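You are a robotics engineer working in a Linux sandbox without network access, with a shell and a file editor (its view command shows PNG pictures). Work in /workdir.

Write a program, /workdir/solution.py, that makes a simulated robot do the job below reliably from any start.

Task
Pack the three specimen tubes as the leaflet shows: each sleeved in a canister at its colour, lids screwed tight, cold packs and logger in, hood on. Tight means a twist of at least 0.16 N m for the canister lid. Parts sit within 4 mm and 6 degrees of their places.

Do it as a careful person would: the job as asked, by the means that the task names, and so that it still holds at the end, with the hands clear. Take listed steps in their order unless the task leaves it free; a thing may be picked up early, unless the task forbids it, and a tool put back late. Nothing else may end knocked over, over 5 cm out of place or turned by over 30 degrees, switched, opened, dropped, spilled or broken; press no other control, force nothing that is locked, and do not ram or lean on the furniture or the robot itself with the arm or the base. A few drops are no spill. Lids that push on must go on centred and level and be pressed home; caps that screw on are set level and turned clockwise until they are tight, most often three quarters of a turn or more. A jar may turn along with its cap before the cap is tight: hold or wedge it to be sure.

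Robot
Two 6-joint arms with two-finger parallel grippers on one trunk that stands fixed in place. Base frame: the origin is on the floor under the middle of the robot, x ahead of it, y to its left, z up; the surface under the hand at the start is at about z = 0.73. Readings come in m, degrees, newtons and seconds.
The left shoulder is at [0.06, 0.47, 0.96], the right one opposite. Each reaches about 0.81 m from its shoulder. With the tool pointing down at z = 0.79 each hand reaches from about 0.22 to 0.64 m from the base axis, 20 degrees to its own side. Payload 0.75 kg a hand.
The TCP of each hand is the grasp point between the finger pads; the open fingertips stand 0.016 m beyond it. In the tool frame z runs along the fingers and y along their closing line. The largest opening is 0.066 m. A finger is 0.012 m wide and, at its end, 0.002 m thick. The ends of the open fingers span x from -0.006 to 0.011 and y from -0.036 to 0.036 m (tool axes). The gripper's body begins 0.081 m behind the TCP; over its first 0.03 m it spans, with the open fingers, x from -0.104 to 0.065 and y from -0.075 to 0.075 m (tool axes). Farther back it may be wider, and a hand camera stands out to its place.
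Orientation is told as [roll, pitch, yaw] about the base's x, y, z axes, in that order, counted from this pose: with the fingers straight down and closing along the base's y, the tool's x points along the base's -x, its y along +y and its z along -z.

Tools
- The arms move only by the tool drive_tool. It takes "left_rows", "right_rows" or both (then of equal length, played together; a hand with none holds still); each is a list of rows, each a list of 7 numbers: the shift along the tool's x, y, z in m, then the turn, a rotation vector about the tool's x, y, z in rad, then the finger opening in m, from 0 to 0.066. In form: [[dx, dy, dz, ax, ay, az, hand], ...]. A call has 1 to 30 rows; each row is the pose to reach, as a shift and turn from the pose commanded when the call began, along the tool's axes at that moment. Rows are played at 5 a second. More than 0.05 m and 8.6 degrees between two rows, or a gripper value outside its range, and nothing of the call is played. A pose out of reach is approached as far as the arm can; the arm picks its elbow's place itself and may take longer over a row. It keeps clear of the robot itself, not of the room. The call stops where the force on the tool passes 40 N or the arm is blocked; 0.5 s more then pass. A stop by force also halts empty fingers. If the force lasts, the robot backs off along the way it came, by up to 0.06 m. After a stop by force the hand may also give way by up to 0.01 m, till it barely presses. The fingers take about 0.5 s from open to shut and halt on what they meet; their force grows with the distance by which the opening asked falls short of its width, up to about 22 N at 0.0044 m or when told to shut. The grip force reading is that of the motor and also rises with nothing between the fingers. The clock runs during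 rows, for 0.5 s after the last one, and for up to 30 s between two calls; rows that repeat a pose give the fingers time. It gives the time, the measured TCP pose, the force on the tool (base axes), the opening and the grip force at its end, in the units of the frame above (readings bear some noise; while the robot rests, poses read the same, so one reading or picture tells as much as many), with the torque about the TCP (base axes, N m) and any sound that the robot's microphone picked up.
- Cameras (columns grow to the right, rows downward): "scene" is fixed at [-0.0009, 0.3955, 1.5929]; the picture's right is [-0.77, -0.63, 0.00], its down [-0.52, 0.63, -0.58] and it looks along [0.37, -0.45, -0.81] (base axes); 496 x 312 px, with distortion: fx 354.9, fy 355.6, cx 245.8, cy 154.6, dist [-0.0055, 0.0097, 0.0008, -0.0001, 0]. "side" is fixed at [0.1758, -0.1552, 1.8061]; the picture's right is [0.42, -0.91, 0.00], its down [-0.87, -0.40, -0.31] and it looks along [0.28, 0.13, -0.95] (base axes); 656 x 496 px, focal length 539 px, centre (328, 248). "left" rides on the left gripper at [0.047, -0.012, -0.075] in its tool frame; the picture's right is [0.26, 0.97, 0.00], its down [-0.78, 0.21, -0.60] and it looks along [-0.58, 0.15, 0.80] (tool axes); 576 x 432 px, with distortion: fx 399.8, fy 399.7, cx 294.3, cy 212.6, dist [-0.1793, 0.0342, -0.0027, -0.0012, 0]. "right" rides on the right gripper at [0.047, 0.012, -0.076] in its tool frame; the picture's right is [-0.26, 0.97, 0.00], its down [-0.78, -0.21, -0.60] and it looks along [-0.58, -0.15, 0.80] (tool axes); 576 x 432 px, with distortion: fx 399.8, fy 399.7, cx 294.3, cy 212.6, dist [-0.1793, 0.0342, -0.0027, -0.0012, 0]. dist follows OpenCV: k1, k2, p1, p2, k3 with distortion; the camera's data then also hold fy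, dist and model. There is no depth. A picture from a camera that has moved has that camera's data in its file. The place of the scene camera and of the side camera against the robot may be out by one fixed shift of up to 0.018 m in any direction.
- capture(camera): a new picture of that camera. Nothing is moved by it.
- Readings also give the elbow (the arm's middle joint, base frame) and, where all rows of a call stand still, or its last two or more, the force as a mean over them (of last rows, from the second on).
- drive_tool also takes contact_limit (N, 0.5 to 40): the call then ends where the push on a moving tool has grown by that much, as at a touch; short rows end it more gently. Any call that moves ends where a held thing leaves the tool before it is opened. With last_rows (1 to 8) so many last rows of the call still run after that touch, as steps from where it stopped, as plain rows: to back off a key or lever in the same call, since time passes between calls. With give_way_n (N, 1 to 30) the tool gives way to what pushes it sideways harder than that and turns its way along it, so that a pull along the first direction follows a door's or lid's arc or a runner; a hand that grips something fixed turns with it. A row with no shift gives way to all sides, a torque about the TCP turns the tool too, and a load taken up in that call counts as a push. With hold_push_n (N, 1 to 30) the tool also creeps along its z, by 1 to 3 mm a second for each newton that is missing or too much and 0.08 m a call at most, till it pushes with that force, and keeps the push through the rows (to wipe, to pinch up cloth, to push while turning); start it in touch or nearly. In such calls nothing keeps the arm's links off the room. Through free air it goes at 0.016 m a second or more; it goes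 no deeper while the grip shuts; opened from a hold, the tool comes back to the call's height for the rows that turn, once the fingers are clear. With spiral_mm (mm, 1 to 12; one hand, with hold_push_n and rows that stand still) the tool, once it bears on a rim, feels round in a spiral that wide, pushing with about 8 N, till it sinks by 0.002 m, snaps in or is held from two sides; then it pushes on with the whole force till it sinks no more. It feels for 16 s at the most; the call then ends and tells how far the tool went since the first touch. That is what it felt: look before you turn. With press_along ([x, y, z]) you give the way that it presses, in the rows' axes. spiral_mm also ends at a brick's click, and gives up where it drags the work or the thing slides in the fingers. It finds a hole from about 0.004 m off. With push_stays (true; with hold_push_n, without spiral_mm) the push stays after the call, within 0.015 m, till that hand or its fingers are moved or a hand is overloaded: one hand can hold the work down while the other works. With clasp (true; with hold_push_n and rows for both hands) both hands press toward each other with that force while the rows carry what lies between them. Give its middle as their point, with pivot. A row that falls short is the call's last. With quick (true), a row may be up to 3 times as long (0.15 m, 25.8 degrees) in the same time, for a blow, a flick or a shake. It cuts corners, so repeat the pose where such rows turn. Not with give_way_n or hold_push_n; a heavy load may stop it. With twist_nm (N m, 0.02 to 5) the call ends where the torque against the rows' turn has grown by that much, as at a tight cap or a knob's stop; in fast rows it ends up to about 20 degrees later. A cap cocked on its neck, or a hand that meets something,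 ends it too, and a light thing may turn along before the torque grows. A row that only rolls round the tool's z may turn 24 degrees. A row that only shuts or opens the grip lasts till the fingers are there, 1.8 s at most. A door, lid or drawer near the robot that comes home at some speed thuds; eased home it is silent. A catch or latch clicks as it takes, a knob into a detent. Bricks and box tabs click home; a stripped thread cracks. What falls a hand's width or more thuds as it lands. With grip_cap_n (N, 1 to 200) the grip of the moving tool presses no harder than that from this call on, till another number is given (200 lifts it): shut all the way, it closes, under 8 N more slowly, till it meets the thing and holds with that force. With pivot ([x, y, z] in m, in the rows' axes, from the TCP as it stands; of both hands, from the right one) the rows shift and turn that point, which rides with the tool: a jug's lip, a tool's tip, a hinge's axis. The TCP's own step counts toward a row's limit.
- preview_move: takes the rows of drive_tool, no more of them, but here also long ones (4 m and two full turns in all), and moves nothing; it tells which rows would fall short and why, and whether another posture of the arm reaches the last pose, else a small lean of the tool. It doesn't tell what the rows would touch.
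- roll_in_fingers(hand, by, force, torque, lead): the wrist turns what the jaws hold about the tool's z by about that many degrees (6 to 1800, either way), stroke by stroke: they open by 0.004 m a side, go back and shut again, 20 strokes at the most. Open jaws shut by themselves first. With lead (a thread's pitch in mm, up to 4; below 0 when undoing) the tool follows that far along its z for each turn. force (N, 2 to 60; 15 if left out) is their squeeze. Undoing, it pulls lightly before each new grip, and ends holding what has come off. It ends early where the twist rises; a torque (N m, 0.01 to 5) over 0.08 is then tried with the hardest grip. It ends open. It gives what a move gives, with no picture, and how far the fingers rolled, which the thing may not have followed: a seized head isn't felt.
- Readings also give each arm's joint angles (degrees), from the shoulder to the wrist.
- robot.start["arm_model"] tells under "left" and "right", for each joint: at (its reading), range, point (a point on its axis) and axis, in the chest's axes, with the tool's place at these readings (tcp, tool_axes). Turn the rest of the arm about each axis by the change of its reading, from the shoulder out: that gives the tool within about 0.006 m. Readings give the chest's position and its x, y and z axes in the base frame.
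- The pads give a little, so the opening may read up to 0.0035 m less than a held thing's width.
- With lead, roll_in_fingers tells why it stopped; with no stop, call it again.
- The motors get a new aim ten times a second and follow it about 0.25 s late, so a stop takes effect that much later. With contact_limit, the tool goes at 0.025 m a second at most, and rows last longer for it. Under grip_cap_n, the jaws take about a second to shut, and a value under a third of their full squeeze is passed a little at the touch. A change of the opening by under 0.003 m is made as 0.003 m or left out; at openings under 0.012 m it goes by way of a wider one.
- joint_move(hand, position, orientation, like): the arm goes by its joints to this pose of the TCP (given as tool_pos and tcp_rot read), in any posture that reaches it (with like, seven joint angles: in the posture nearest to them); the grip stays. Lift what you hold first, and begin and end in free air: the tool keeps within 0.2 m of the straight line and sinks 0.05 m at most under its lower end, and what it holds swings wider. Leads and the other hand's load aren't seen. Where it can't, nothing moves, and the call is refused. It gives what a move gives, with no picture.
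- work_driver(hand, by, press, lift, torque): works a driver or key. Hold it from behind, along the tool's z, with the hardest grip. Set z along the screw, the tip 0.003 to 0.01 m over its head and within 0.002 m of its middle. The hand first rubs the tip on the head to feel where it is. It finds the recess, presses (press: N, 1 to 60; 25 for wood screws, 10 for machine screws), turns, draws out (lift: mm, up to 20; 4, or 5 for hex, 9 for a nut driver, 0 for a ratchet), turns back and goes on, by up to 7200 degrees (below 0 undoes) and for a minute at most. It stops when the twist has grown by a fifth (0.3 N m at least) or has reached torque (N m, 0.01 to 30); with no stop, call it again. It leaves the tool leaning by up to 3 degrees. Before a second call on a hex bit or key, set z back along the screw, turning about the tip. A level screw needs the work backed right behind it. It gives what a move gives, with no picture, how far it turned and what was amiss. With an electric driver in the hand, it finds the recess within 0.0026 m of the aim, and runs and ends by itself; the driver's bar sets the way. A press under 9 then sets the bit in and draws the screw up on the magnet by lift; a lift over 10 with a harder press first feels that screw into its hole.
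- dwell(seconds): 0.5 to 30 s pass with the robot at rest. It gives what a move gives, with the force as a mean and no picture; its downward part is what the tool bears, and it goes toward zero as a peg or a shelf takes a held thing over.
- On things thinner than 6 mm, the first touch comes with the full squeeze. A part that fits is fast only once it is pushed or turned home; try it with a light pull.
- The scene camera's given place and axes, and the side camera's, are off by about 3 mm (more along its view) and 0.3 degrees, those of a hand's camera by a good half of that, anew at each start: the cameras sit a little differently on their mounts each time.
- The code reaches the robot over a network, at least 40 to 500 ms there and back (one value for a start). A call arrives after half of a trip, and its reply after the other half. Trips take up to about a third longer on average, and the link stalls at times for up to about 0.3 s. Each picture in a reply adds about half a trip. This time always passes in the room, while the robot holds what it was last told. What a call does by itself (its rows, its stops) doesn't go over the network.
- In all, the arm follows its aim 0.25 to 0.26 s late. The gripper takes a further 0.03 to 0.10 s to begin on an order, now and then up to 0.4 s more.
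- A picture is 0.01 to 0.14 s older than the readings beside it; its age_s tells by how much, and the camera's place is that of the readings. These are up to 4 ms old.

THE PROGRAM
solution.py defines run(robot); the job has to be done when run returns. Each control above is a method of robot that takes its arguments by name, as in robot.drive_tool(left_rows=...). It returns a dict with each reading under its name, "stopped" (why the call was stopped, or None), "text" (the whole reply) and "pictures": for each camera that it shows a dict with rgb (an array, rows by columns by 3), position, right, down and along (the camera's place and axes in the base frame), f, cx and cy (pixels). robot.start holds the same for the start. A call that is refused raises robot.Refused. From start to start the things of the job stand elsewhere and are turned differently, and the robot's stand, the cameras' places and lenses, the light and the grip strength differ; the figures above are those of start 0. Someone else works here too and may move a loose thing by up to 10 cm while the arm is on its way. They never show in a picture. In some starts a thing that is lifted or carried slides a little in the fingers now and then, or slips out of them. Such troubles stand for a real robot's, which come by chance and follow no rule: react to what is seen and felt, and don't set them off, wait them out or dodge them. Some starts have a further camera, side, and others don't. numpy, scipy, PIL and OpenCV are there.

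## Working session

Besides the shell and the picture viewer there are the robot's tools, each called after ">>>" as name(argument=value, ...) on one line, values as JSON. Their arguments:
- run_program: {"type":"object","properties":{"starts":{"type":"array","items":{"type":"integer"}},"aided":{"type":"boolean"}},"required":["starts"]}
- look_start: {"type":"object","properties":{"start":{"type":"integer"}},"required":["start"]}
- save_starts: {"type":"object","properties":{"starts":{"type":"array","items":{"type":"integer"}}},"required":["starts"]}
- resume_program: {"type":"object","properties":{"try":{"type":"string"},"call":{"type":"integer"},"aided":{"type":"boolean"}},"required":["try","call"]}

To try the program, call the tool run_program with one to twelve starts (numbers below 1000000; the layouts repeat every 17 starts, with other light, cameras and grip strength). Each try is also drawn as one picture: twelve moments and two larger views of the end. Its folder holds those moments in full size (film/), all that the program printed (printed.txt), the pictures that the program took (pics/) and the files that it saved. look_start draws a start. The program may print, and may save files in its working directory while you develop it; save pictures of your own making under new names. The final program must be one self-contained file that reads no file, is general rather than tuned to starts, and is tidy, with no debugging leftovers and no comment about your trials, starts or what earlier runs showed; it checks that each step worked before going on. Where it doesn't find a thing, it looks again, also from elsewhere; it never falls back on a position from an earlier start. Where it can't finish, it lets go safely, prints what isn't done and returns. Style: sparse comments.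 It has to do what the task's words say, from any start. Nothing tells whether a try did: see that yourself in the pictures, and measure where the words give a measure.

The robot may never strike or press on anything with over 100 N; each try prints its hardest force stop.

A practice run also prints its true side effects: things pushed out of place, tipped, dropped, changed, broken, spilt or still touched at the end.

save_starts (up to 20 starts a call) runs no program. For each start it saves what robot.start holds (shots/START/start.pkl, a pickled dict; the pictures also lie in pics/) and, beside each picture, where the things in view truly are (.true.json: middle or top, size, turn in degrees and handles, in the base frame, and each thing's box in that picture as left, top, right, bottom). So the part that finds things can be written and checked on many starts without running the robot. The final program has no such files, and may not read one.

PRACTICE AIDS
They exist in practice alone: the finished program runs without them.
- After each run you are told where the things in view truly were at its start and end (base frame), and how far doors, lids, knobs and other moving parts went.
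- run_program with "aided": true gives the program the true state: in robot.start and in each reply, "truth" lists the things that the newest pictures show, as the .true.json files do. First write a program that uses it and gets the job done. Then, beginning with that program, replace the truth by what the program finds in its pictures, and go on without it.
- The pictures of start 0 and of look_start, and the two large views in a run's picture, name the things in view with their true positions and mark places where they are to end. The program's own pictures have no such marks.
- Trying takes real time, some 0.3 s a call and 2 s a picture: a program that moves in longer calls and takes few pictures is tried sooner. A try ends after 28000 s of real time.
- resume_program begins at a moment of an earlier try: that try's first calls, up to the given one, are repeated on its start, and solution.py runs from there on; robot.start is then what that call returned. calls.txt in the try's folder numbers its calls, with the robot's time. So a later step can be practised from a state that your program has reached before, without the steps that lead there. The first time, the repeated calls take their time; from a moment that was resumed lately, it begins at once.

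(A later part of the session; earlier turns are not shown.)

```bash
cd /workdir && cat src/c_model.py src/d_arm.py
```

```text
# ---------------------------------------------------------------- the bench, its parts and the gripper

MAT_TOP, RACK_FLOOR, TRAY_FLOOR, LEDGE, TRAY_TOP = 8, 12, 24, 44, 59
MAT_X, MAT_Y = (-195, 138.6), (-426, 430)
TABLE_FRONT, TABLE_LEFT = -255, 500
POCKETS = [(0, 78), (0, 0), (0, -78)]
SLOTS = [(57, 63), (57, -63), (-57, 63), (-57, -63)]
LOGGER_SLOT, LABEL_X = (-57, 0), -35
TUBE_HOLES = [(105, 210), (105, 290), (105, 370)]
RACK_SLOTS = [(x, y) for x in (-153, -97) for y in (-227, -343)]
STAND = (-155, -60)
COLOURS = {'red': (240, 35, 40), 'yellow': (250, 220, 55), 'green': (22, 190, 65)}
WHITE, SLATE, GREY = (235, 228, 222), (40, 45, 62), (130, 128, 130)


def tray_shape(labels):
    holes = []
    for lx, ly, (x, y) in ([(47.1, 47.1, p) for p in POCKETS] + [(19.5, 84.4, p) for p in SLOTS]
                           + [(17.3, 27.4, LOGGER_SLOT)]):
        holes += [Solid(rect(lx, ly, x, y), TRAY_FLOOR, TRAY_TOP - 1.99, (125, 122, 125), (35, 38, 48), edges='lb'),
                  Solid(rect(lx, ly, x, y), TRAY_TOP - 2, TRAY_TOP + 0.01, WHITE, GREY, rect(lx + 4, ly + 4, x, y), '')]
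    return Shape([Solid(rect(186, 260.2), MAT_TOP, LEDGE, WHITE, (55, 65, 75), edges='lw'),
                  Solid(rect(152.2, 226.5), LEDGE - 0.1, TRAY_TOP - 2, WHITE, (60, 62, 70), edges='lb'),
                  Solid(rect(152.2, 226.5), TRAY_TOP - 2, TRAY_TOP, WHITE, GREY, rect(148.2, 222.5), '')]
                 + [Solid(rect(11.3, 33.4, LABEL_X, y), TRAY_TOP - 1, TRAY_TOP + 0.1, COLOURS[name], edges='l')
                    for name, (_, y) in zip(labels, POCKETS)], holes)


def slab(xs, ys, z0, z1, top, wall=None, edges='l'):
    return Shape([Solid(rect(np.ptp(xs), np.ptp(ys), np.mean(xs), np.mean(ys)), z0, z1, top, wall, edges=edges)])


def rack(lx, ly, x, y, top):
    return Body(Shape([Solid(rect(lx, ly, x, y), MAT_TOP, top, SLATE, (18, 20, 28))]), slop=0.8 * MM)


MAT = Body(slab(MAT_X, MAT_Y, 0, MAT_TOP, (110, 150, 130), (110, 150, 130)), slop=2 * MM)
TABLE = Body(slab((TABLE_FRONT, 700), (-1500, TABLE_LEFT), -30, 0, (190, 182, 182)), slop=4 * MM)
RACKS = [rack(33.5, 199, 105.4, 290.5, 36.7), rack(92, 220, -125, -285.3, 22.8), rack(35.5, 47.4, *STAND, 23.2)]
LEAFLET = Body(slab((0, 40), (-300, 300), 0, 340, WHITE), pose((0.15, 0, 0), ry(22 * DEG)))


class Kind:
    """A sort of part: its shape, its turns about z that look alike, the axes that may point up and its grips."""

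    def __init__(self, name, shape, turns, ups, grips, mass, stands=False):
        self.name, self.shape, self.mass, self.stands = name, shape, mass, stands
        self.detour = 2.5
        self.round = turns > 4
        self.turns = pose(R=rz(np.arange(turns) * 2 * math.pi / turns))
        self.ups, self.half = ups, shape.hi[2]
        self.grips, self.widths, self.costs = map(np.array, zip(*grips))
        fine = clearance(apply(self.grips, PALM), 0.0, [Body(shape)]) > 3 * MM
        self.grips, self.widths, self.costs = self.grips[fine], self.widths[fine], self.costs[fine]
        rings = [(s.low, s.high) for s in shape.solids]
        self.skin = np.vstack([(a + t * (b - a))[::4 if len(a) > 16 else 1] for a, b in rings for t in (0, 0.5, 1)])
        if not self.round:
            self.skin = np.vstack([self.skin] + [box_points(s.middle - s.half, s.middle + s.half, 0.03)
                                                 for s in shape.solids[:1]])

    def height(self, T):
        """How far the origin lies above the lowest point."""
        return -(self.shape.corners @ T[2, :3]).min()


def box_points(lo, hi, step):
    pts = grid(*(np.linspace(a, b, int((b - a) / step) + 2) for a, b in zip(lo, hi)))
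    return pts[(np.isclose(pts, lo) | np.isclose(pts, hi)).any(1)]


def grips(frame, width, points, leans=range(-105, 106, 7), shorts=(0, 5, 9), cost=0.0):
    """Tool poses that close along the y of frame on points (x, y, z, cost), leaning off its z."""
    return [(pose(vec(*p[:3]) * MM, frame @ ry(lean * DEG) @ DOWN) @ pose(vec(-2, 0, -4 - short) * MM),
             width * MM, cost + p[3] + 0.02 * short ** 2) for p in points for lean in leans for short in shorts]


def on_axis(*heights):
    return [(0, 0, z, cost) for z, cost in heights]


FINGER_Z = vec(16, 12, 7, 1, -6, -14, -22, -31, -40, -50, -60, -70)
FINGER = np.vstack([np.c_[np.interp(FINGER_Z, (-60, 16), x), np.interp(FINGER_Z, (-70, 16), y), FINGER_Z]
                    for x in ((-35, -6), (-5, 2.5), (25, 11)) for y in ((0, 0), (42, 3))]) * MM
BLOCKS = [((-38, -75, -115), (20, 75, -70)), ((-104, -22, -125), (-38, 22, -75)), ((20, -28, -105), (63, 28, -70))]
PALM = np.vstack([box_points(vec(*lo) * MM, vec(*hi) * MM, 0.024) for lo, hi in BLOCKS])
PALM = PALM[PALM[:, 2] > -0.106]


def finger_points(opening):
    half = FINGER + (0, opening / 2, 0)
    return np.vstack([half, half * (1, -1, 1)])


@functools.lru_cache(100)
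def gripper_shape(opening, grow=0.0):
    """Fingers in slices, and the blocks behind them."""
    def cut(z, side):
        x = [np.interp(z, (-60, 16), ends) for ends in ((-35 - grow, -6 - grow), (25 + grow, 11 + grow))]
        y = np.interp(z, (-70, 16), (42, 3))
        return rect(x[1] - x[0], y + 2 * grow, np.mean(x), side * (opening / MM + y) / 2)
    levels = (-70, 16 + grow) if grow else (-70, -50, -34, -20, -8, 4, 16)
    fingers = [Solid(cut(a, side), a, b, SLATE, high=cut(b, side))
               for a, b in zip(levels, levels[1:]) for side in (1, -1)]
    blocks = [slab((lo[0], hi[0]), (lo[1], hi[1]), lo[2], hi[2], SLATE).solids[0] for lo, hi in BLOCKS]
    return Shape(fingers + blocks + [Solid(rect(70, 70), -230, -110, SLATE)])


IVORY, FOAM, ORANGE, BLUE = (225, 215, 200), (165, 168, 185), (250, 120, 50), (45, 140, 245)
CANISTER = Kind(
    'canister',
    Shape([Solid(rect(46, 46, cut=3.4), -33, 18.6, IVORY, (120, 125, 115)),
           Solid(circle(44), 18, 33, IVORY, (150, 150, 140), edges='lw')],
          [Solid(circle(37.1), -30, 33.1, (100, 100, 100), (55, 57, 62), edges='l')]),
    4, (EZ, EY, -EZ), grips(EYE, 46, on_axis((16, 0.3), (11, 0), (0, 0), (-12, 0.2))), 0.04, True)
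SLEEVE = Kind(
    'sleeve',
    Shape([Solid(circle(35.3), -36, 38, FOAM, (65, 75, 90), edges='lw'),
           Solid(circle(32), -38, -36, FOAM, (65, 75, 90), circle(35.3), 'b')],
          [Solid(circle(18), -35, 38.1, (15, 15, 22), (15, 15, 22), edges='l')]),
    24, (EZ, EY, -EZ), grips(EYE, 35.3, on_axis((33, 0.6), (28, 0.2), (20, 0), (5, 0), (-12, 0.2))), 0.01, True)
TUBES = {name: Kind(
    name + ' tube',
    Shape([Solid(circle(16.5), -42, -13, (150, 135, 95), (115, 105, 80), edges='w'),
           Solid(circle(13), -44, -42, (150, 135, 95), (115, 105, 80), circle(16.5), 'b'),
           Solid(circle(16.5), -13, 30, (170, 170, 175), (135, 140, 155), edges='w'),
           Solid(circle(17.1), 29, 44, colour, vec(*colour) * 0.6)]),
    24, (EZ, EY), grips(EYE, 17, on_axis((38, 0.2), (33, 0), (20, 0), (0, 0), (-20, 0.2))), 0.015)
    for name, colour in COLOURS.items()}
LID = Kind(
    'lid',
    Shape([Solid(circle(51.7), -25, 25, ORANGE, (160, 55, 15))],
          [Solid(circle(45), -25.1, 22, (110, 40, 12), (70, 22, 8), edges='b')]),
    24, (EZ, EY, -EZ), grips(EYE, 52, on_axis((17, 0.3), (10, 0), (0, 0), (-10, 0.2))), 0.03, True)
PACK = Kind(
    'cold pack',
    Shape([Solid(rect(83, 18, cut=3.3), -30, 30, BLUE, (8, 50, 130), edges='blw'),
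           Solid(rect(83, 18, cut=3.3), 30, 33, BLUE, (30, 120, 230), rect(77, 12, cut=1.6), 'l'),
           Solid(rect(77, 12, cut=1.6), -33, -30, BLUE, (8, 50, 130), rect(83, 18, cut=3.3), 'b'),
           Solid(rect(56, 18.1), 14, 24, (130, 185, 245), (35, 70, 140), edges='')]),
    2, (EZ, EY, EX, -EZ),
    grips(EYE, 18, [(x, 0, z, (x / 30) ** 2 + c) for x in (0, -15, 15, -28, 28) for z, c in ((24, 0.3), (16, 0))],
          range(-91, 92, 7), (0, 6))
    + grips(rx(90 * DEG), 66, [(x, 0, 0, 0) for x in (0, -14, 14)], (-14, 0, 14), (5, 7), 1.0)
    + grips(rx(-90 * DEG), 66, [(x, 0, 0, 0) for x in (0, -14, 14)], (-14, 0, 14), (5, 7), 1.0), 0.08)
LOGGER = Kind(
    'logger',
    Shape([Solid(rect(26, 16, cut=1.5), -34, 32.5, (52, 54, 68), (14, 15, 22)),
           Solid(rect(26, 16, cut=1.5), 32.5, 34, (52, 54, 68), (5, 5, 8), rect(23, 13, cut=0.7), 'l'),
           Solid(rect(18, 0.2, 0, -8), 14, 27, (150, 175, 160), (65, 85, 85), edges='')]),
    1, (EZ, EY, -EY, EX, -EX),
    [grip for k in range(4) for grip in grips(rz(k * 90 * DEG), 26 if k % 2 else 16,
                                              on_axis((29, 0.4), (24, 0.1), (10, 0), (-10, 0.2)))], 0.03)
HOOD = Kind(
    'hood',
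    Shape([Solid(rect(260, 186, cut=2), -63, 36.1, (245, 240, 235), (65, 75, 85)),
           Solid(rect(80, 16, cut=2), 36, 63, (35, 85, 240), (5, 20, 110))]),
    1, (EZ,),
    [grip for k in (0, 2) for grip in grips(rz(k * 90 * DEG), 16, [(x, 0, 54, (x / 10) ** 2) for x in (0, -8, 8)],
                                            range(-63, 64, 3), (0, 3))], 0.25)


HOMES = {PACK: RACK_SLOTS, LOGGER: [STAND], **{kind: TUBE_HOLES for kind in TUBES.values()}}
ACROSS = rz(-90 * DEG)


class Part(Body):
    def __init__(self, kind, T):
        super().__init__(kind.shape, T, 0.35 * MM)
        self.kind = kind
        self.holder = None
        self.placed = False


# ---------------------------------------------------------------- one arm: its calibration and its motion

FULL_OPEN = 0.066
SAG_PER_NM = vec(0, 0.155, 0.157, 0.55, 0.3, 0.3) * DEG
FRICTION = vec(0.15, 0.2, 0.4, 0.16, 0.17, 0.18) * DEG
FRICTION_PER_NM = vec(0, 0.08, 0, 0, 0, 0) * DEG
MODEL_DOUBT = np.r_[[0.015] * 3, vec(0.5, 0.5, 1.5, 1, 0.7, 0.7, 3, 2.5, 2.5) * DEG, [0.002] * 3, [0.2 * DEG] * 3]
LINK_RADII = np.r_[[0.05] * 4, [0.045] * 7, 0.04, 0.04]


def covariance(shift, turn):
    """From spreads in mm and degrees, each one number or three."""
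    return np.diag(np.r_[np.ones(3) * shift * MM, np.ones(3) * turn * DEG] ** 2)


VIEW_NOISE = covariance(0.35, 0.08)


def eased(n):
    t = np.arange(1, n + 1) / n
    return t * t * (3 - 2 * t)


class Arm:
    """Joint angles q are as read; the true tool pose is base * fk(q + bias), learnt from the hand camera."""

    def __init__(self, robot, name, world):
        self.robot, self.name = robot, name
        self.side = 1 if name == 'left' else -1
        self.shoulder = pose((0.06, 0.47 * self.side, 0.96))
        self.opening, self.part, self.hold = FULL_OPEN, None, None
        self.read(robot.start)
        self.command, self.adrift = self.reading, True
        self.sag, self.friction = np.zeros(6), FRICTION
        self.read_mount = inv(self.reading) @ Picture(robot.start['pictures'][name]).read
        self.given_base = inv(world) @ self.shoulder
        self.base, self.bias, self.mount = self.given_base, np.zeros(6), self.read_mount
        self.doubt, self.views = np.diag(MODEL_DOUBT ** 2), []
        self.home = ik(pose((0.2, -0.04 * self.side, 0.12), leaning(0, 0)))
        self.other = None

    def read(self, reply):
        a, flip = np.asarray(reply[self.name + '_joint angles']), -self.side
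        self.q = vec(flip * a[0], a[1], a[3] - 90, flip * a[4], a[5], flip * a[6]) * DEG
        self.width = reply[self.name + '_width']
        self.force = np.asarray(reply[self.name + '_wrist_force'])
        self.moment = np.asarray(reply[self.name + '_moment'])
        self.reading = pose(reply[self.name + '_tool_pos'], from_rpy(reply[self.name + '_tcp_rot']))
        self.sharpen(self.reading, 0.04)

    def sharpen(self, reading, turn):
        """Takes the rounding out of the joint angles with the help of a tool pose."""
        T, points, axes = chain(self.q)
        J, W = twists(axes, points, T[:3, 3]), np.linalg.inv(covariance(0.05, turn))
        miss = gap(inv(self.shoulder) @ reading, T)
        self.q = self.q + np.linalg.solve(J.T @ W @ J + np.eye(6) / (0.04 * DEG) ** 2, J.T @ W @ miss)
        if self.part and self.part.holder is self:
            self.part.T = self.tool() @ self.hold

    def tool(self, q=None):
        return self.base @ fk((self.q if q is None else q) + self.bias)

    def solve(self, T):
        """Joint angles for tool poses; nan where there are none."""
        q = ik(inv(self.base) @ T) - self.bias
        return np.where(((q > Q_LOW) & (q < Q_HIGH)).all(-1, keepdims=True), q, np.nan)

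    def camera(self, q):
        """The camera's pose and how it changes with the calibration."""
        T, points, axes = chain(q + self.bias)
        T = self.base @ T @ self.mount
        at, R = T[:3, 3], T[:3, :3]
        return T, np.hstack([np.eye(6)[:, :3], twists(EYE, self.base[:3, 3], at),
                             twists(axes @ self.base[:3, :3].T, apply(self.base, points), at), np.kron(np.eye(2), R)])

    def learn(self, q, T, information, slope):
        """Adds a view whose edges put the camera near T, and fits the calibration to all views."""
        damp = np.linalg.inv(np.eye(6) + information @ VIEW_NOISE)
        A, b = damp @ information, damp @ slope
        self.views.append((q, T, A, b, np.linalg.pinv(A + 1e-3 * np.eye(6))))
        for rounds in range(4 if len(self.views) < 10 else 1):
            hessian = np.diag(MODEL_DOUBT ** -2)
            gradient = -hessian @ np.r_[gap(self.base, self.given_base), self.bias,
                                        gap(inv(self.read_mount) @ self.mount, pose())]
            for k, (q, T, A, b, spread) in enumerate(self.views):
                expected, H = self.camera(q)
                pull = b - A @ gap(expected, T)
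                fresh = rounds == 0 and k == len(self.views) - 1
                weight = 1 if fresh else 1 / (1 + pull @ spread @ pull / 40)
                hessian, gradient = hessian + weight * H.T @ A @ H, gradient + weight * H.T @ pull
            self.doubt = np.linalg.inv(hessian)
            step = self.doubt @ gradient
            self.base, self.bias = nudged(self.base, step[:6]), self.bias + step[6:12]
            self.mount = self.mount @ pose(step[12:15], rot(step[15:]))

    def links(self, q):
        """Centres of spheres of LINK_RADII along the arm."""
        T, points, _ = chain(q + self.bias)
        elbow, wrist = points[..., 2:3, :], points[..., 3:4, :]
        t = np.linspace(0, 1, 7)[:, None]
        return apply(self.base, np.concatenate([elbow * vec(0.3, 0.5, 0.7, 0.85)[:, None], elbow + t * (wrist - elbow),
                                                wrist + vec(0.035, 0.07)[:, None] * T[..., None, :3, 2]], -2))

    def spheres(self, q, opening, hold=None, kind=None):
        """Points and radii that stand for the arm, its gripper and what it holds."""
        pts = [finger_points(opening), PALM] + ([apply(hold, kind.skin)] if kind else [])
        radii = np.concatenate([np.full(len(p), r) for p, r in zip(pts, (0, 5 * MM, 0))] + [LINK_RADII])
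        return np.concatenate([apply(self.tool(q), np.vstack(pts)), self.links(q)], -2), radii

    def bodies(self, q=None, opening=None, grow=0.0):
        """The gripper and the links as bodies."""
        q = self.q if q is None else q
        links = self.links(q)
        found = [Body(gripper_shape(round(self.width if opening is None else opening, 3), grow), self.tool(q))]
        for a, b in ((self.base[:3, 3], links[4]), (links[4], links[10])):
            link = Shape([Solid(rect(90, 90), -45, norm(b - a) / MM + 45, SLATE)])
            found.append(Body(link, pose(a, levelled(pose(), unit(b - a))[:3, :3].T)))
        return found

    def aims(self, q, ways):
        """The joint commands that bring soft, sticking joints to q, as they move the given ways."""
        torques = weight_torques(q, self.part.kind.mass if self.part else 0.0)
        return q - SAG_PER_NM * torques - self.sag + ways * (self.friction + FRICTION_PER_NM * np.abs(torques))

    def call(self, control, **options):
        reply = getattr(self.robot, control)(**options)
        self.read(reply)
        self.other.read(reply)
        return reply

    def lose_track(self):
        self.command, self.adrift = self.shoulder @ fk(self.aims(self.q, 0)), True

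    def regain_track(self):
        """In free air, makes the commanded pose known again; rows are counted from it."""
        if self.adrift:
            q = np.clip(self.q, Q_LOW, Q_HIGH - vec(0, 1, 0, 0, 0, 0) * DEG)
            command = self.shoulder @ fk(self.aims(q, 0))
            like = np.insert(q / DEG * vec(-self.side, 1, 1, -self.side, 1, -self.side) + (0, 0, 90, 0, 0, 0), 2, 0)
            self.call('joint_move', hand=self.name, position=command[:3, 3].tolist(),
                      orientation=to_rpy(command[:3, :3]).tolist(), like=like.tolist())
            self.command, self.adrift = command, False

    def send(self, commands, **options):
        """Plays commanded poses (base frame); returns why they were cut short, or None."""
        while len(commands):
            local = inv(self.command) @ commands[:30]
            rows = np.c_[local[:, :3, 3], rotvec(local[:, :3, :3]), np.full(len(local), self.opening)]
            rows = rows[:1 + np.argmax(np.r_[norm(rows[1:, 3:6]) > 2.8, True])]
            stopped = self.call('drive_tool', **{self.name + '_rows': rows.tolist()}, **options)['stopped']
            if stopped:
                self.lose_track()
                return stopped
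            self.command, commands = commands[len(rows) - 1], commands[len(rows):]
        return None

    def play(self, path, free=False, **options):
        """Follows joint angles, one set to a row; in free air it learns how the joints fall short."""
        full = np.vstack([self.q, path])
        ways = np.tanh(np.diff(full, axis=0) / (0.015 * DEG))
        ways[-1] = np.tanh((path[-1] - full[max(len(path) - 3, 0)]) / (0.03 * DEG))
        aims = self.aims(path, ways)
        filled = [self.command]
        for command in self.shoulder @ fk(np.vstack([aims, aims[-1], self.aims(path[-1], 0)])):
            d = gap(command, filled[-1])
            n = int(max(norm(d[:3]) / 0.049, norm(d[3:]) / (8.4 * DEG))) + 1
            filled += [nudged(filled[-1], d * k / n) for k in range(1, n)] + [command]
        stopped = self.send(np.array(filled[1:]), **options)
        if free and not stopped and not self.adrift:
            error = np.clip(self.q - path[-1], -0.4 * DEG, 0.4 * DEG) * (np.abs(path[-1] - full[0]) > 0.5 * DEG)
            note('servo', self.name, (self.q - path[-1]) / DEG, ways[-1].round(), mmdeg(gap(self.tool(), self.tool(path[-1]))))  #dev
            self.sag, self.friction = self.sag + 0.1 * error, self.friction - 0.08 * error * ways[-1]
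        return stopped

    def set_fingers(self, opening, squeeze=200):
        self.opening = float(np.clip(opening, 0, FULL_OPEN))
        return self.send(np.array([self.command] * (2 if opening else 5)), grip_cap_n=squeeze)

    def swing(self, a, b, step=0.036):
        """Rows along a straight line in joint space."""
        T = fk(a + np.linspace(0, 1, 7)[:, None] * (b - a))
        length = max(norm(np.diff(T[:, :3, 3], axis=0)).max() * 6, 0.25 * np.abs(b - a).max(),
                     0.32 * 6 * norm(rotvec(T[1:, :3, :3] @ T[:-1, :3, :3].swapaxes(1, 2))).max())
        return a + eased(int(1.4 * length / step) + 2)[:, None] * (b - a)

    def line(self, A, B, step=0.012):
        """Rows along a straight line of the tool; they hold nan where it is out of reach."""
        d = gap(B, A)
        n = int(1.4 * max(norm(d[:3]), 0.32 * norm(d[3:])) / step) + 2
        return self.solve(np.array([nudged(A, d * t) for t in eased(n)]))

    def glide(self, T, step=0.012, **options):
        path = self.line(self.tool(), T, step)
        if np.isnan(path[-1]).any():
            raise Setback(f'out of the {self.name} arm\'s reach')
        return self.play(path[~np.isnan(path).any(1)], **options)

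    def take(self, part):
        """Notes that the fingers hold a part as it now stands."""
        self.part, self.hold, part.holder = part, inv(self.tool()) @ part.T, self

    def holds(self):
        return self.part is not None and self.width > 0.008

    def give_up(self):
        if self.part.holder is self:
            self.part.holder = None
        self.part = self.hold = None

    def miss(self, T, point):
        """How far a point that rides with the tool is from where the tool pose T would have it."""
        return apply(T, point) - apply(self.tool(), point)

    def settle(self, T, point=vec(0, 0, 0), tolerance=1.0 * MM):
        """Goes to T in free air, and again while a point that rides with the tool is not where T has it."""
        for _ in range(3):
            stopped = self.glide(T, 0.008, free=True)
            note('settle', self.name, (self.miss(T, point) / MM).round(1))  #dev
            if stopped or norm(self.miss(T, point) * (1, 1, 0.4)) < tolerance:
                break
        return stopped
```

```bash
cd /workdir && cat src/e_see.py
```

```text
# ---------------------------------------------------------------- seeing

TABLE_HEIGHT = 0.73
ZONE = np.array([[-0.275, -0.56], [0.15, 0.52]])
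LEVELS = vec(0, MAT_TOP, RACK_FLOOR, TRAY_FLOOR, TRAY_TOP) * MM
LOOSE = covariance((3, 3, 3), (6, 6, 6))
SLID = covariance((2.5, 2.5, 0.2), (0.3, 0.3, 5))


def overhead(pic, xs, ys, z):
    """Pixels and tones of a level plane."""
    uv = pic.project(grid(xs, ys, [z])).reshape(len(xs), len(ys), 2)
    return uv, tone(pic.sample(uv)).astype(np.float32)


def find_bench(pic):
    """The world's pose in the base frame, from the green mat and the tray's holes, and how well they match."""
    cell = 0.004
    xs, ys = np.arange(-0.1, 1.05, cell), np.arange(-0.9, 0.9, cell)
    uv, shade = overhead(pic, xs, ys, TABLE_HEIGHT + MAT_TOP * MM)
    green = np.clip((shade[..., 2] / 2 - 0.75 * shade[..., 1] - 0.05) / 0.06, 0, 1) * pic.within(uv)
    light = np.maximum(overhead(pic, xs, ys, TABLE_HEIGHT + TRAY_TOP * MM)[1][..., 0], 4.4)
    cells = grid(np.arange(-75, 76), np.arange(-125, 126), [0]) * cell
    best = (-1, None)
    for yaw in np.arange(-20, 20.1, 1) * DEG:
        local = cells @ rz(yaw)
        beyond = MAT.shape.solids[0].distance(local + MAT_TOP * MM * EZ)
        tray = (np.abs(local[:, :2]) < (0.074, 0.111)).all(1)
        mat = np.where(tray, -1.0, np.where(beyond < 1e-6, 1.0, -2.0 * (beyond < 0.05)))
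        face = np.min([hole.distance(local[tray] + 0.05 * EZ) for hole in tray_shape(COLOURS).holes], 0) > 0.001
        holes = np.zeros(len(cells))
        holes[tray] = face - face.mean()
        mat, holes = (t.reshape(151, 251).astype(np.float32) for t in (mat, holes))
        score = (cv2.matchTemplate(green.astype(np.float32), mat, cv2.TM_CCORR) / np.sum(mat > 0)
                 + cv2.matchTemplate(light, holes, cv2.TM_CCORR) / np.sum(holes ** 2) / 2)
        i, j = np.unravel_index(score.argmax(), score.shape)
        if score[i, j] > best[0]:
            best = (score[i, j], pose((xs[i + 75], ys[j + 125], TABLE_HEIGHT), rz(yaw)))
    return best[1], best[0]


def likeness(seen, expected):
    chroma = 0.16 + 0.3 * norm(expected[..., 1:])
    d = seen - expected
    light = d[..., 0] / np.where(d[..., 0] < 0, 0.8, 0.6)
    return np.exp(-0.5 * (light ** 2 + (norm(d[..., 1:]) / chroma) ** 2))


def resting(kind, up):
    T = levelled(pose(), up if up[2] > -1 else unit(up + 1e-9 * EY))
    return shifted(T, kind.height(T) * EZ)


def ground(xy):
    """Height of what a part would lie on."""
    x, y = xy[..., 0] / MM, xy[..., 1] / MM
    mat = (x > MAT_X[0]) & (x < MAT_X[1]) & (y > MAT_Y[0]) & (y < MAT_Y[1])
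    return np.where((np.abs(x) < 76) & (np.abs(y) < 113), TRAY_TOP, mat * MAT_TOP) * MM


class Sight:
    """What is known of the bench, and the ways to learn more from pictures."""

    def __init__(self):
        self.tray = Body(tray_shape(COLOURS), slop=0.25 * MM)
        self.fixtures = [self.tray, MAT, TABLE] + RACKS
        self.parts = []
        self.stencils = {}

    def bodies(self, pic, *extra):
        return list(dict.fromkeys(self.fixtures + self.parts + pic.screens + list(extra)))

    def look(self, arm):
        """A picture from the hand's camera, placed by the fixtures that it shows."""
        pic = Picture(arm.robot.capture(camera=arm.name)['pictures'][arm.name])
        arm.sharpen(pic.read @ inv(arm.read_mount), 0.01)
        self.place_camera(pic, arm)
        return pic

    def place_camera(self, pic, arm):
        pic.q = arm.q
        expected, H = arm.camera(arm.q)
        doubt = H @ arm.doubt @ H.T + VIEW_NOISE
        prior = np.linalg.inv(doubt)
        others = arm.other.bodies(grow=4.0)
        own = gripper_shape(round(arm.width, 3), 2.5)

        def put(T):
            pic.T, pic.screens = T, others + [Body(own, T @ inv(arm.mount))]

        put(expected)
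        spread = pic.f[0] * (np.trace(doubt[3:, 3:]) + np.trace(doubt[:3, :3]) / 0.09) ** 0.5
        wide = spread > 10
        fits = []
        for T in self.sweep(pic, min(2 * spread, 72)) if wide else [expected]:
            put(T)
            stages = [covariance(5, 0.7), covariance(2.5, 0.3), covariance(1, 0.1)] if wide else [doubt]
            for stage in stages:
                outline = Outline(pic, self.bodies(pic), self.fixtures, 7.0)
                if len(outline) < 25:
                    break
                d, A, support = align([(outline, -outline.rates(pic, pic.T[:3, 3]), pic)], prior,
                                      gap(pic.T, expected), stage)
                put(nudged(pic.T, d))
            else:
                fits.append((support.mean(), support.sum(), pic.T, A))
        pic.support, count, T, A = max(fits, key=lambda fit: fit[0], default=(0, 0, expected, None))
        pic.sure = pic.support > 0.4 and count > (60 if wide else 15)
        put(T if pic.sure else expected)
        if pic.sure:
            arm.learn(arm.q, T, A, prior @ gap(T, expected))

    def sweep(self, pic, reach):
        """The likeliest camera poses, by sliding and rolling the fixtures' outline over the picture."""
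        outline = Outline(pic, self.bodies(pic), self.fixtures, 10.0)
        if len(outline) < 25:
            return []
        shade = tone(cv2.GaussianBlur(pic.rgb.astype(np.float32), (0, 0), 2)).astype(np.float32)
        slopes = [cv2.Sobel(shade, -1, 1, 0), cv2.Sobel(shade, -1, 0, 1)]
        shifts = grid(*[np.arange(-reach, reach + 1, 3)] * 2)
        found = []
        for roll in np.arange(-4, 4.1) * min(reach / 30, 2) * DEG:
            T = pic.T @ pose(R=rz(roll))
            uv = pic.project(outline.pts, T)[:, None] + shifts
            rise = sum(np.einsum('nkc,nc->nk', pic.sample(uv, slope), unit(outline.step) * outline.normal[:, k:k + 1])
                       for k, slope in enumerate(slopes))
            score = (np.tanh(1.5 * rise) * pic.within(uv)).sum(0)
            du, dv = shifts[score.argmax()] / pic.f
            found.append((score.max(), T @ pose(R=ry(-du) @ rx(dv))))
        return [T for _, T in sorted(found, key=lambda f: -f[0])[:3]]

    def fit(self, part, pics, doubt, rounds=2):
        """Moves a part to where its edges show; returns how well they do on all sides of it."""
        start, prior = part.T, np.linalg.inv(doubt)
        for k in range(rounds):
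            outlines = [(Outline(pic, self.bodies(pic, part), [part], 4.0), pic) for pic in pics]
            terms = [(o, o.rates(pic, part.at), pic) for o, pic in outlines if len(o) > 5]
            part.seen = sum(len(term[0]) for term in terms)
            if part.seen < 12:
                return 0.0
            d, A, support = align(terms, prior, gap(part.T, start), doubt * 0.3 ** k)
            part.T, part.doubt = nudged(part.T, d), np.linalg.inv(A + prior)
        support = support * np.concatenate([np.ones(len(o)) if pic.mask is None else
                                            pic.sample(o.uv[None], pic.mask)[0] / 100 for o, _, pic in terms])
        outward = unit(np.vstack([J[:, :3] * np.sign(np.sum(J[:, :3] * (o.pts - part.at), 1))[:, None]
                                  for o, J, _ in terms])) @ part.T[:3, :3]
        sides = np.maximum(np.c_[outward, -outward], 0) ** 4
        shares = (support @ sides + support.mean()) / (sides.sum(0) + 1)
        return float(np.exp(np.log(shares + 1e-3).mean()))

    def colour_match(self, part, pics):
        """How well the pixels that a part should cover have its colours."""
        found = []
        for pic in pics:
            uv = pic.project(apply(part.T, part.shape.corners))
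            lo, hi = np.maximum(uv.min(0), 2), np.minimum(uv.max(0), (pic.w - 3, pic.h - 3))
            if (hi - lo).min() > 4 and uv.min() > -900:
                uv = grid(*(np.linspace(a, b, 22) for a, b in zip(lo, hi)))
                bodies = self.bodies(pic, part)
                _, colour, who = trace(bodies, pic.T[:3, 3], pic.rays(uv))
                on = who == bodies.index(part)
                found.append(likeness(tone(pic.sample(uv[None])[0]), tone(colour))[on])
        return np.concatenate(found).mean() if sum(map(len, found)) else 0.0

    def rest(self, part, pics):
        """Sets a part level on the surface under it where the pictures agree with that."""
        up = max(np.vstack([EYE, -EYE]), key=lambda axis: part.T[2, :3] @ axis)
        if part.kind.round and abs(up[2]) < 1:
            up = unit(part.T[2, :3] * (1, 1, 0))
        T = levelled(part.T, up)
        foot = T[2, 3] - part.kind.height(T)
        under = ground(apply(T, part.kind.skin * 0.8))
        sunk = [z for z in LEVELS[2:4] if any(norm(T[:2, 3] - vec(*p) * MM) < 0.004
                                              for p in (POCKETS + SLOTS + [LOGGER_SLOT] if z > 0.02 else
                                                        TUBE_HOLES + RACK_SLOTS + [STAND]))]
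        floor = sunk[0] if sunk and foot < sunk[0] + 0.01 else under.max()
        tilt = between(part.T[2, :3], up)
        if abs(foot - floor) < 4 * MM and tilt < (5 if sunk or np.ptp(under) == 0 else 2.5) * DEG:
            part.T = shifted(T, (floor - foot) * EZ)
            return self.fit(part, pics, SLID)
        propped = np.ptp(under) > 0 or clearance(apply(part.T, part.kind.skin), 0.0, RACKS + [self.tray]
                                                 + [p for p in self.parts if p is not part]) < 4 * MM
        return self.fit(part, pics, LOOSE * 0.3) * (0.9 if propped else 0.6)

    def judge(self, kind, T, pics):
        """A part fitted from a rough pose, and its merit."""
        part = Part(kind, T)
        if self.fit(part, pics, LOOSE, 2) < 0.25:
            return 0.0, part
        edges = self.rest(part, pics)
        return edges * self.colour_match(part, pics) ** 0.5 * min(1.0, part.seen / 40), part

    def merit(self, part, pics, doubt):
        return self.fit(part, pics, doubt, 3) * self.colour_match(part, pics) ** 0.15 * min(1.0, part.seen / 40)

    def best_fit(self, part, pics, starts, doubt, enough=0.72):
        """Fits a known part from each of some poses, until one does well, and leaves it at the best."""
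        found = []
        for k, T in enumerate(starts):
            part.T = T
            found.append((self.merit(part, pics, doubt) - 0.04 * (k > 0), part.T))
            if found[-1][0] > enough:
                break
        merit, part.T = max(found, key=lambda f: f[0])
        return merit

    def follow(self, body, pics, doubt):
        """Updates the pose of something that can only have shifted a little."""
        T = body.T
        if self.fit(body, pics, doubt) < 0.4:
            body.T = T

    def gone(self, pic):
        """The loose parts whose places a picture shows without them."""
        found = []
        for part in self.parts:
            if not part.holder and not part.placed and pic.within(pic.project(part.at), 20):
                T = part.T
                merit = self.merit(part, [pic], SLID)
                if part.seen > 50 and merit < 0.2:
                    found.append(part)
                    note('gone', part.kind.name, show(T), round(merit, 2), part.seen)  #dev
                part.T = T
        return found

    def read_labels(self, pics):
        """The colours of the labels beside the three pockets."""
        def match(labels):
            spots = [grid(LABEL_X + vec(-3, 0, 3), y + vec(-10, 0, 10), [TRAY_TOP]) * MM for _, y in POCKETS]
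            return sum(np.sum(pic.within(uv) * likeness(tone(pic.sample(uv)), tone(vec(*COLOURS[name]))))
                       for name, spot in zip(labels, spots) for pic in pics for uv in [pic.project(spot[None])])
        labels = max(itertools.permutations(COLOURS), key=match)
        self.tray.shape = tray_shape(labels)
        return labels

    def judge_tilted(self, kind, T, pics):
        """As judge, but a part at the mat's edge may also lean outward."""
        found = [self.judge(kind, T, pics)]
        top = T[:3, 3] + kind.height(T) * EZ
        for outward in (EX, -EX, EY, -EY):
            if kind is not HOOD and ground(top - 0.05 * outward) > ground(top + 0.01 * outward) == 0:
                leant = turned(shifted(T, (0.004 - ground(top)) * EZ), top, rot(np.cross(EZ, outward) * 13 * DEG))
                found += [self.judge(kind, leant @ pose(R=rz(yaw * DEG)), pics)
                          for yaw in ((0, 30, 60) if kind is CANISTER and T[2, 2] > 0.5 else (0,))]
        return max(found, key=lambda j: j[0])

    def stencil(self, kind, up):
        """Pairs of points across the edges of a resting part as seen from above, their tones and their height."""
        key = (kind.name, tuple(up))
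        if key not in self.stencils:
            above = Picture(dict(rgb=np.zeros((400, 400, 3)), f=1200, cx=200, cy=200, position=EZ,
                                 right=EX, down=-EY, along=-EZ))
            part = Part(kind, resting(kind, up))
            outline = Outline(above, [part, Body(MAT.shape, pose(-MAT_TOP * MM * EZ), 0.0)], [part], 3.0)
            outline.keep(norm(outline.pts[:, :2]) < 0.06)
            outline.keep(np.linspace(0, len(outline) - 1, 24).astype(int))
            across = outline.normal[:, None] * (1, -1) * vec(-2.5, 2.5)[:, None] * MM
            self.stencils[key] = (outline.pts[:, None, :2] + across, outline.sides, outline.inner,
                                  np.median(outline.pts[:, 2]))
        return self.stencils[key]

    def unexplained(self, pic):
        """A mask of the picture that is low on known edges and parts, and nil where something is in the way."""
        bodies = self.bodies(pic)
        uv = grid(np.arange(3, pic.h, 6), np.arange(3, pic.w, 6))[:, ::-1]
        who = trace(bodies, pic.T[:3, 3], pic.rays(uv))[2]
        worth = np.array([0 if b.slop is None else 50 if b in self.parts else 100 for b in bodies] + [100], np.uint8)
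        mask = cv2.resize(worth[who].reshape(pic.h // 6, -1), (pic.w, pic.h), interpolation=cv2.INTER_NEAREST)
        for u, v in Outline(pic, bodies, self.fixtures, 4.0).uv:
            cv2.circle(mask, (round(u), round(v)), 3, 50, -1)
        return mask

    def seeds(self, kind, up, pic, box, floor):
        """Scores and rough poses at which a picture may show a part that rests this way up."""
        pts, tones, inner, height = self.stencil(kind, up)
        cell, rim = 0.002, 33
        xs, ys = (np.arange(a - rim * cell, b + rim * cell, cell) for a, b in box.T)
        uv, shade = overhead(pic, xs, ys, floor + height)
        worth, shade = (pic.sample(uv, pic.mask) * pic.within(uv)).ravel() / 100, shade.reshape(-1, 3)
        distinct, which = np.unique(tones.reshape(-1, 3).round(1) * inner.reshape(-1, 1), axis=0, return_inverse=True)
        like = np.array([likeness(shade, t) ** 0.5 if t.any() else np.ones(len(shade)) for t in distinct], np.float32)
        which = which.reshape(-1, 2)
        cells = grid(np.arange(rim, len(xs) - rim), np.arange(rim, len(ys) - rim)) @ (len(ys), 1)
        cells = cells[pic.within(uv).ravel()[cells]]

        def scores(at, steps, picked):
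            total = 0.0
            for (i, j), (a, b) in zip(steps[picked], which[picked]):
                edge = np.minimum(norm(shade[at + i] - shade[at + j]) / 0.35, 1)
                total = total + like[a, at + i] * like[b, at + j] * edge * np.minimum(worth[at + i], worth[at + j])
            return total / len(steps[picked])

        found = []
        for yaw in np.arange(0, 1 if kind.round and up[2] else 90 if kind is CANISTER and up[2] else 180, 7.5) * DEG:
            steps = np.round(pts @ rz(yaw)[:2, :2].T / cell).astype(int) @ (len(ys), 1)
            colour = sum(like[a, cells + i] * like[b, cells + j] * worth[cells + i]
                         for (i, j), (a, b) in zip(steps[::4], which[::4]))
            best = cells[colour > 1.5]
            best = best[np.argsort(-scores(best, steps, slice(1, None, 4)))[:400]]
            score = scores(best, steps, slice(None))
            for k in np.argsort(-score)[:40]:
                xy = vec(xs[best[k] // len(ys)], ys[best[k] % len(ys)])
                if score[k] > 0.25 and abs(ground(xy) - floor) < 0.01:
                    found.append((score[k], xy, yaw, up))
        return found

    def overlaps(self, part):
        core = apply(part.T, np.vstack([part.kind.skin * 0.6, np.zeros(3)]))
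        return clearance(core, 0.0, [p for p in self.parts if p is not part]) < 0

    def adopt(self, judged, count):
        found = []
        for merit, part in sorted(judged, key=lambda j: -j[0]):
            if merit > 0.38 and len(found) < count and not self.overlaps(part):
                self.parts.append(part)
                found.append(part)
                part.merit = merit  #dev
        return found

    def hunt(self, kind, count, pics, ups, box=ZONE):
        """Adds up to count parts of a kind that show in the pictures, resting one of these ways up."""
        on_tray = np.clip(box, (-0.08, -0.12), (0.08, 0.12))
        seeds = []
        for pic in pics:
            pic.mask = self.unexplained(pic)
            for up, (area, floor) in itertools.product(ups, ((box, 4 * MM), (on_tray, TRAY_TOP * MM))):
                seeds += self.seeds(kind, up, pic, area, floor)
        tried, judged = [], []
        for score, xy, yaw, up in sorted(seeds, key=lambda seed: -seed[0]):
            if len(tried) >= 3 * count + 2 * len(ups):
                break
            T = pose(np.r_[xy, ground(xy)], rz(yaw)) @ resting(kind, up)
            if any(u is up and norm(xy - at) < 0.02 for at, u in tried) or self.overlaps(Part(kind, T)):
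                continue
            tried.append((xy, up))
            merit, part = self.judge_tilted(kind, T, pics)
            if merit > 0.15 and kind is not HOOD and (not up[2] or len(kind.turns) == 1):
                turned_round = self.judge(kind, nudged(part.T, math.pi * np.eye(6)[5]), pics)
                note('  flip', round(merit, 2), round(turned_round[0], 2))  #dev
                merit, part = max((merit, part), turned_round, key=lambda j: j[0])
            judged.append((merit, part))
            note('seed', kind.name, up, round(score, 2), round(merit, 2), show(part.T))  #dev
        for pic in pics:
            pic.mask = None
        return self.adopt(judged, count)

    def hunt_at_home(self, kind, count, pics):
        places = [pose((x * MM, y * MM, RACK_FLOOR * MM + kind.half), ACROSS) for x, y in HOMES.get(kind, [])]
        judged = [self.judge(kind, T, pics) for T in places]
        note('homes', kind.name, [(round(m, 2), round(self.colour_match(p, pics), 2)) for m, p in judged])  #dev
        return self.adopt([(merit, part) for (merit, part), T in zip(judged, places)
                           if norm(part.at - T[:3, 3]) < 4 * MM and self.cap_colour(part, pics)], count)

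    def cap_colour(self, part, pics):
        """Whether a tube's cap has the colour of its kind; true of other parts."""
        return part.kind not in TUBES.values() or part.kind is max(
            TUBES.values(), key=lambda kind: self.colour_match(Part(kind, part.T), pics))
```

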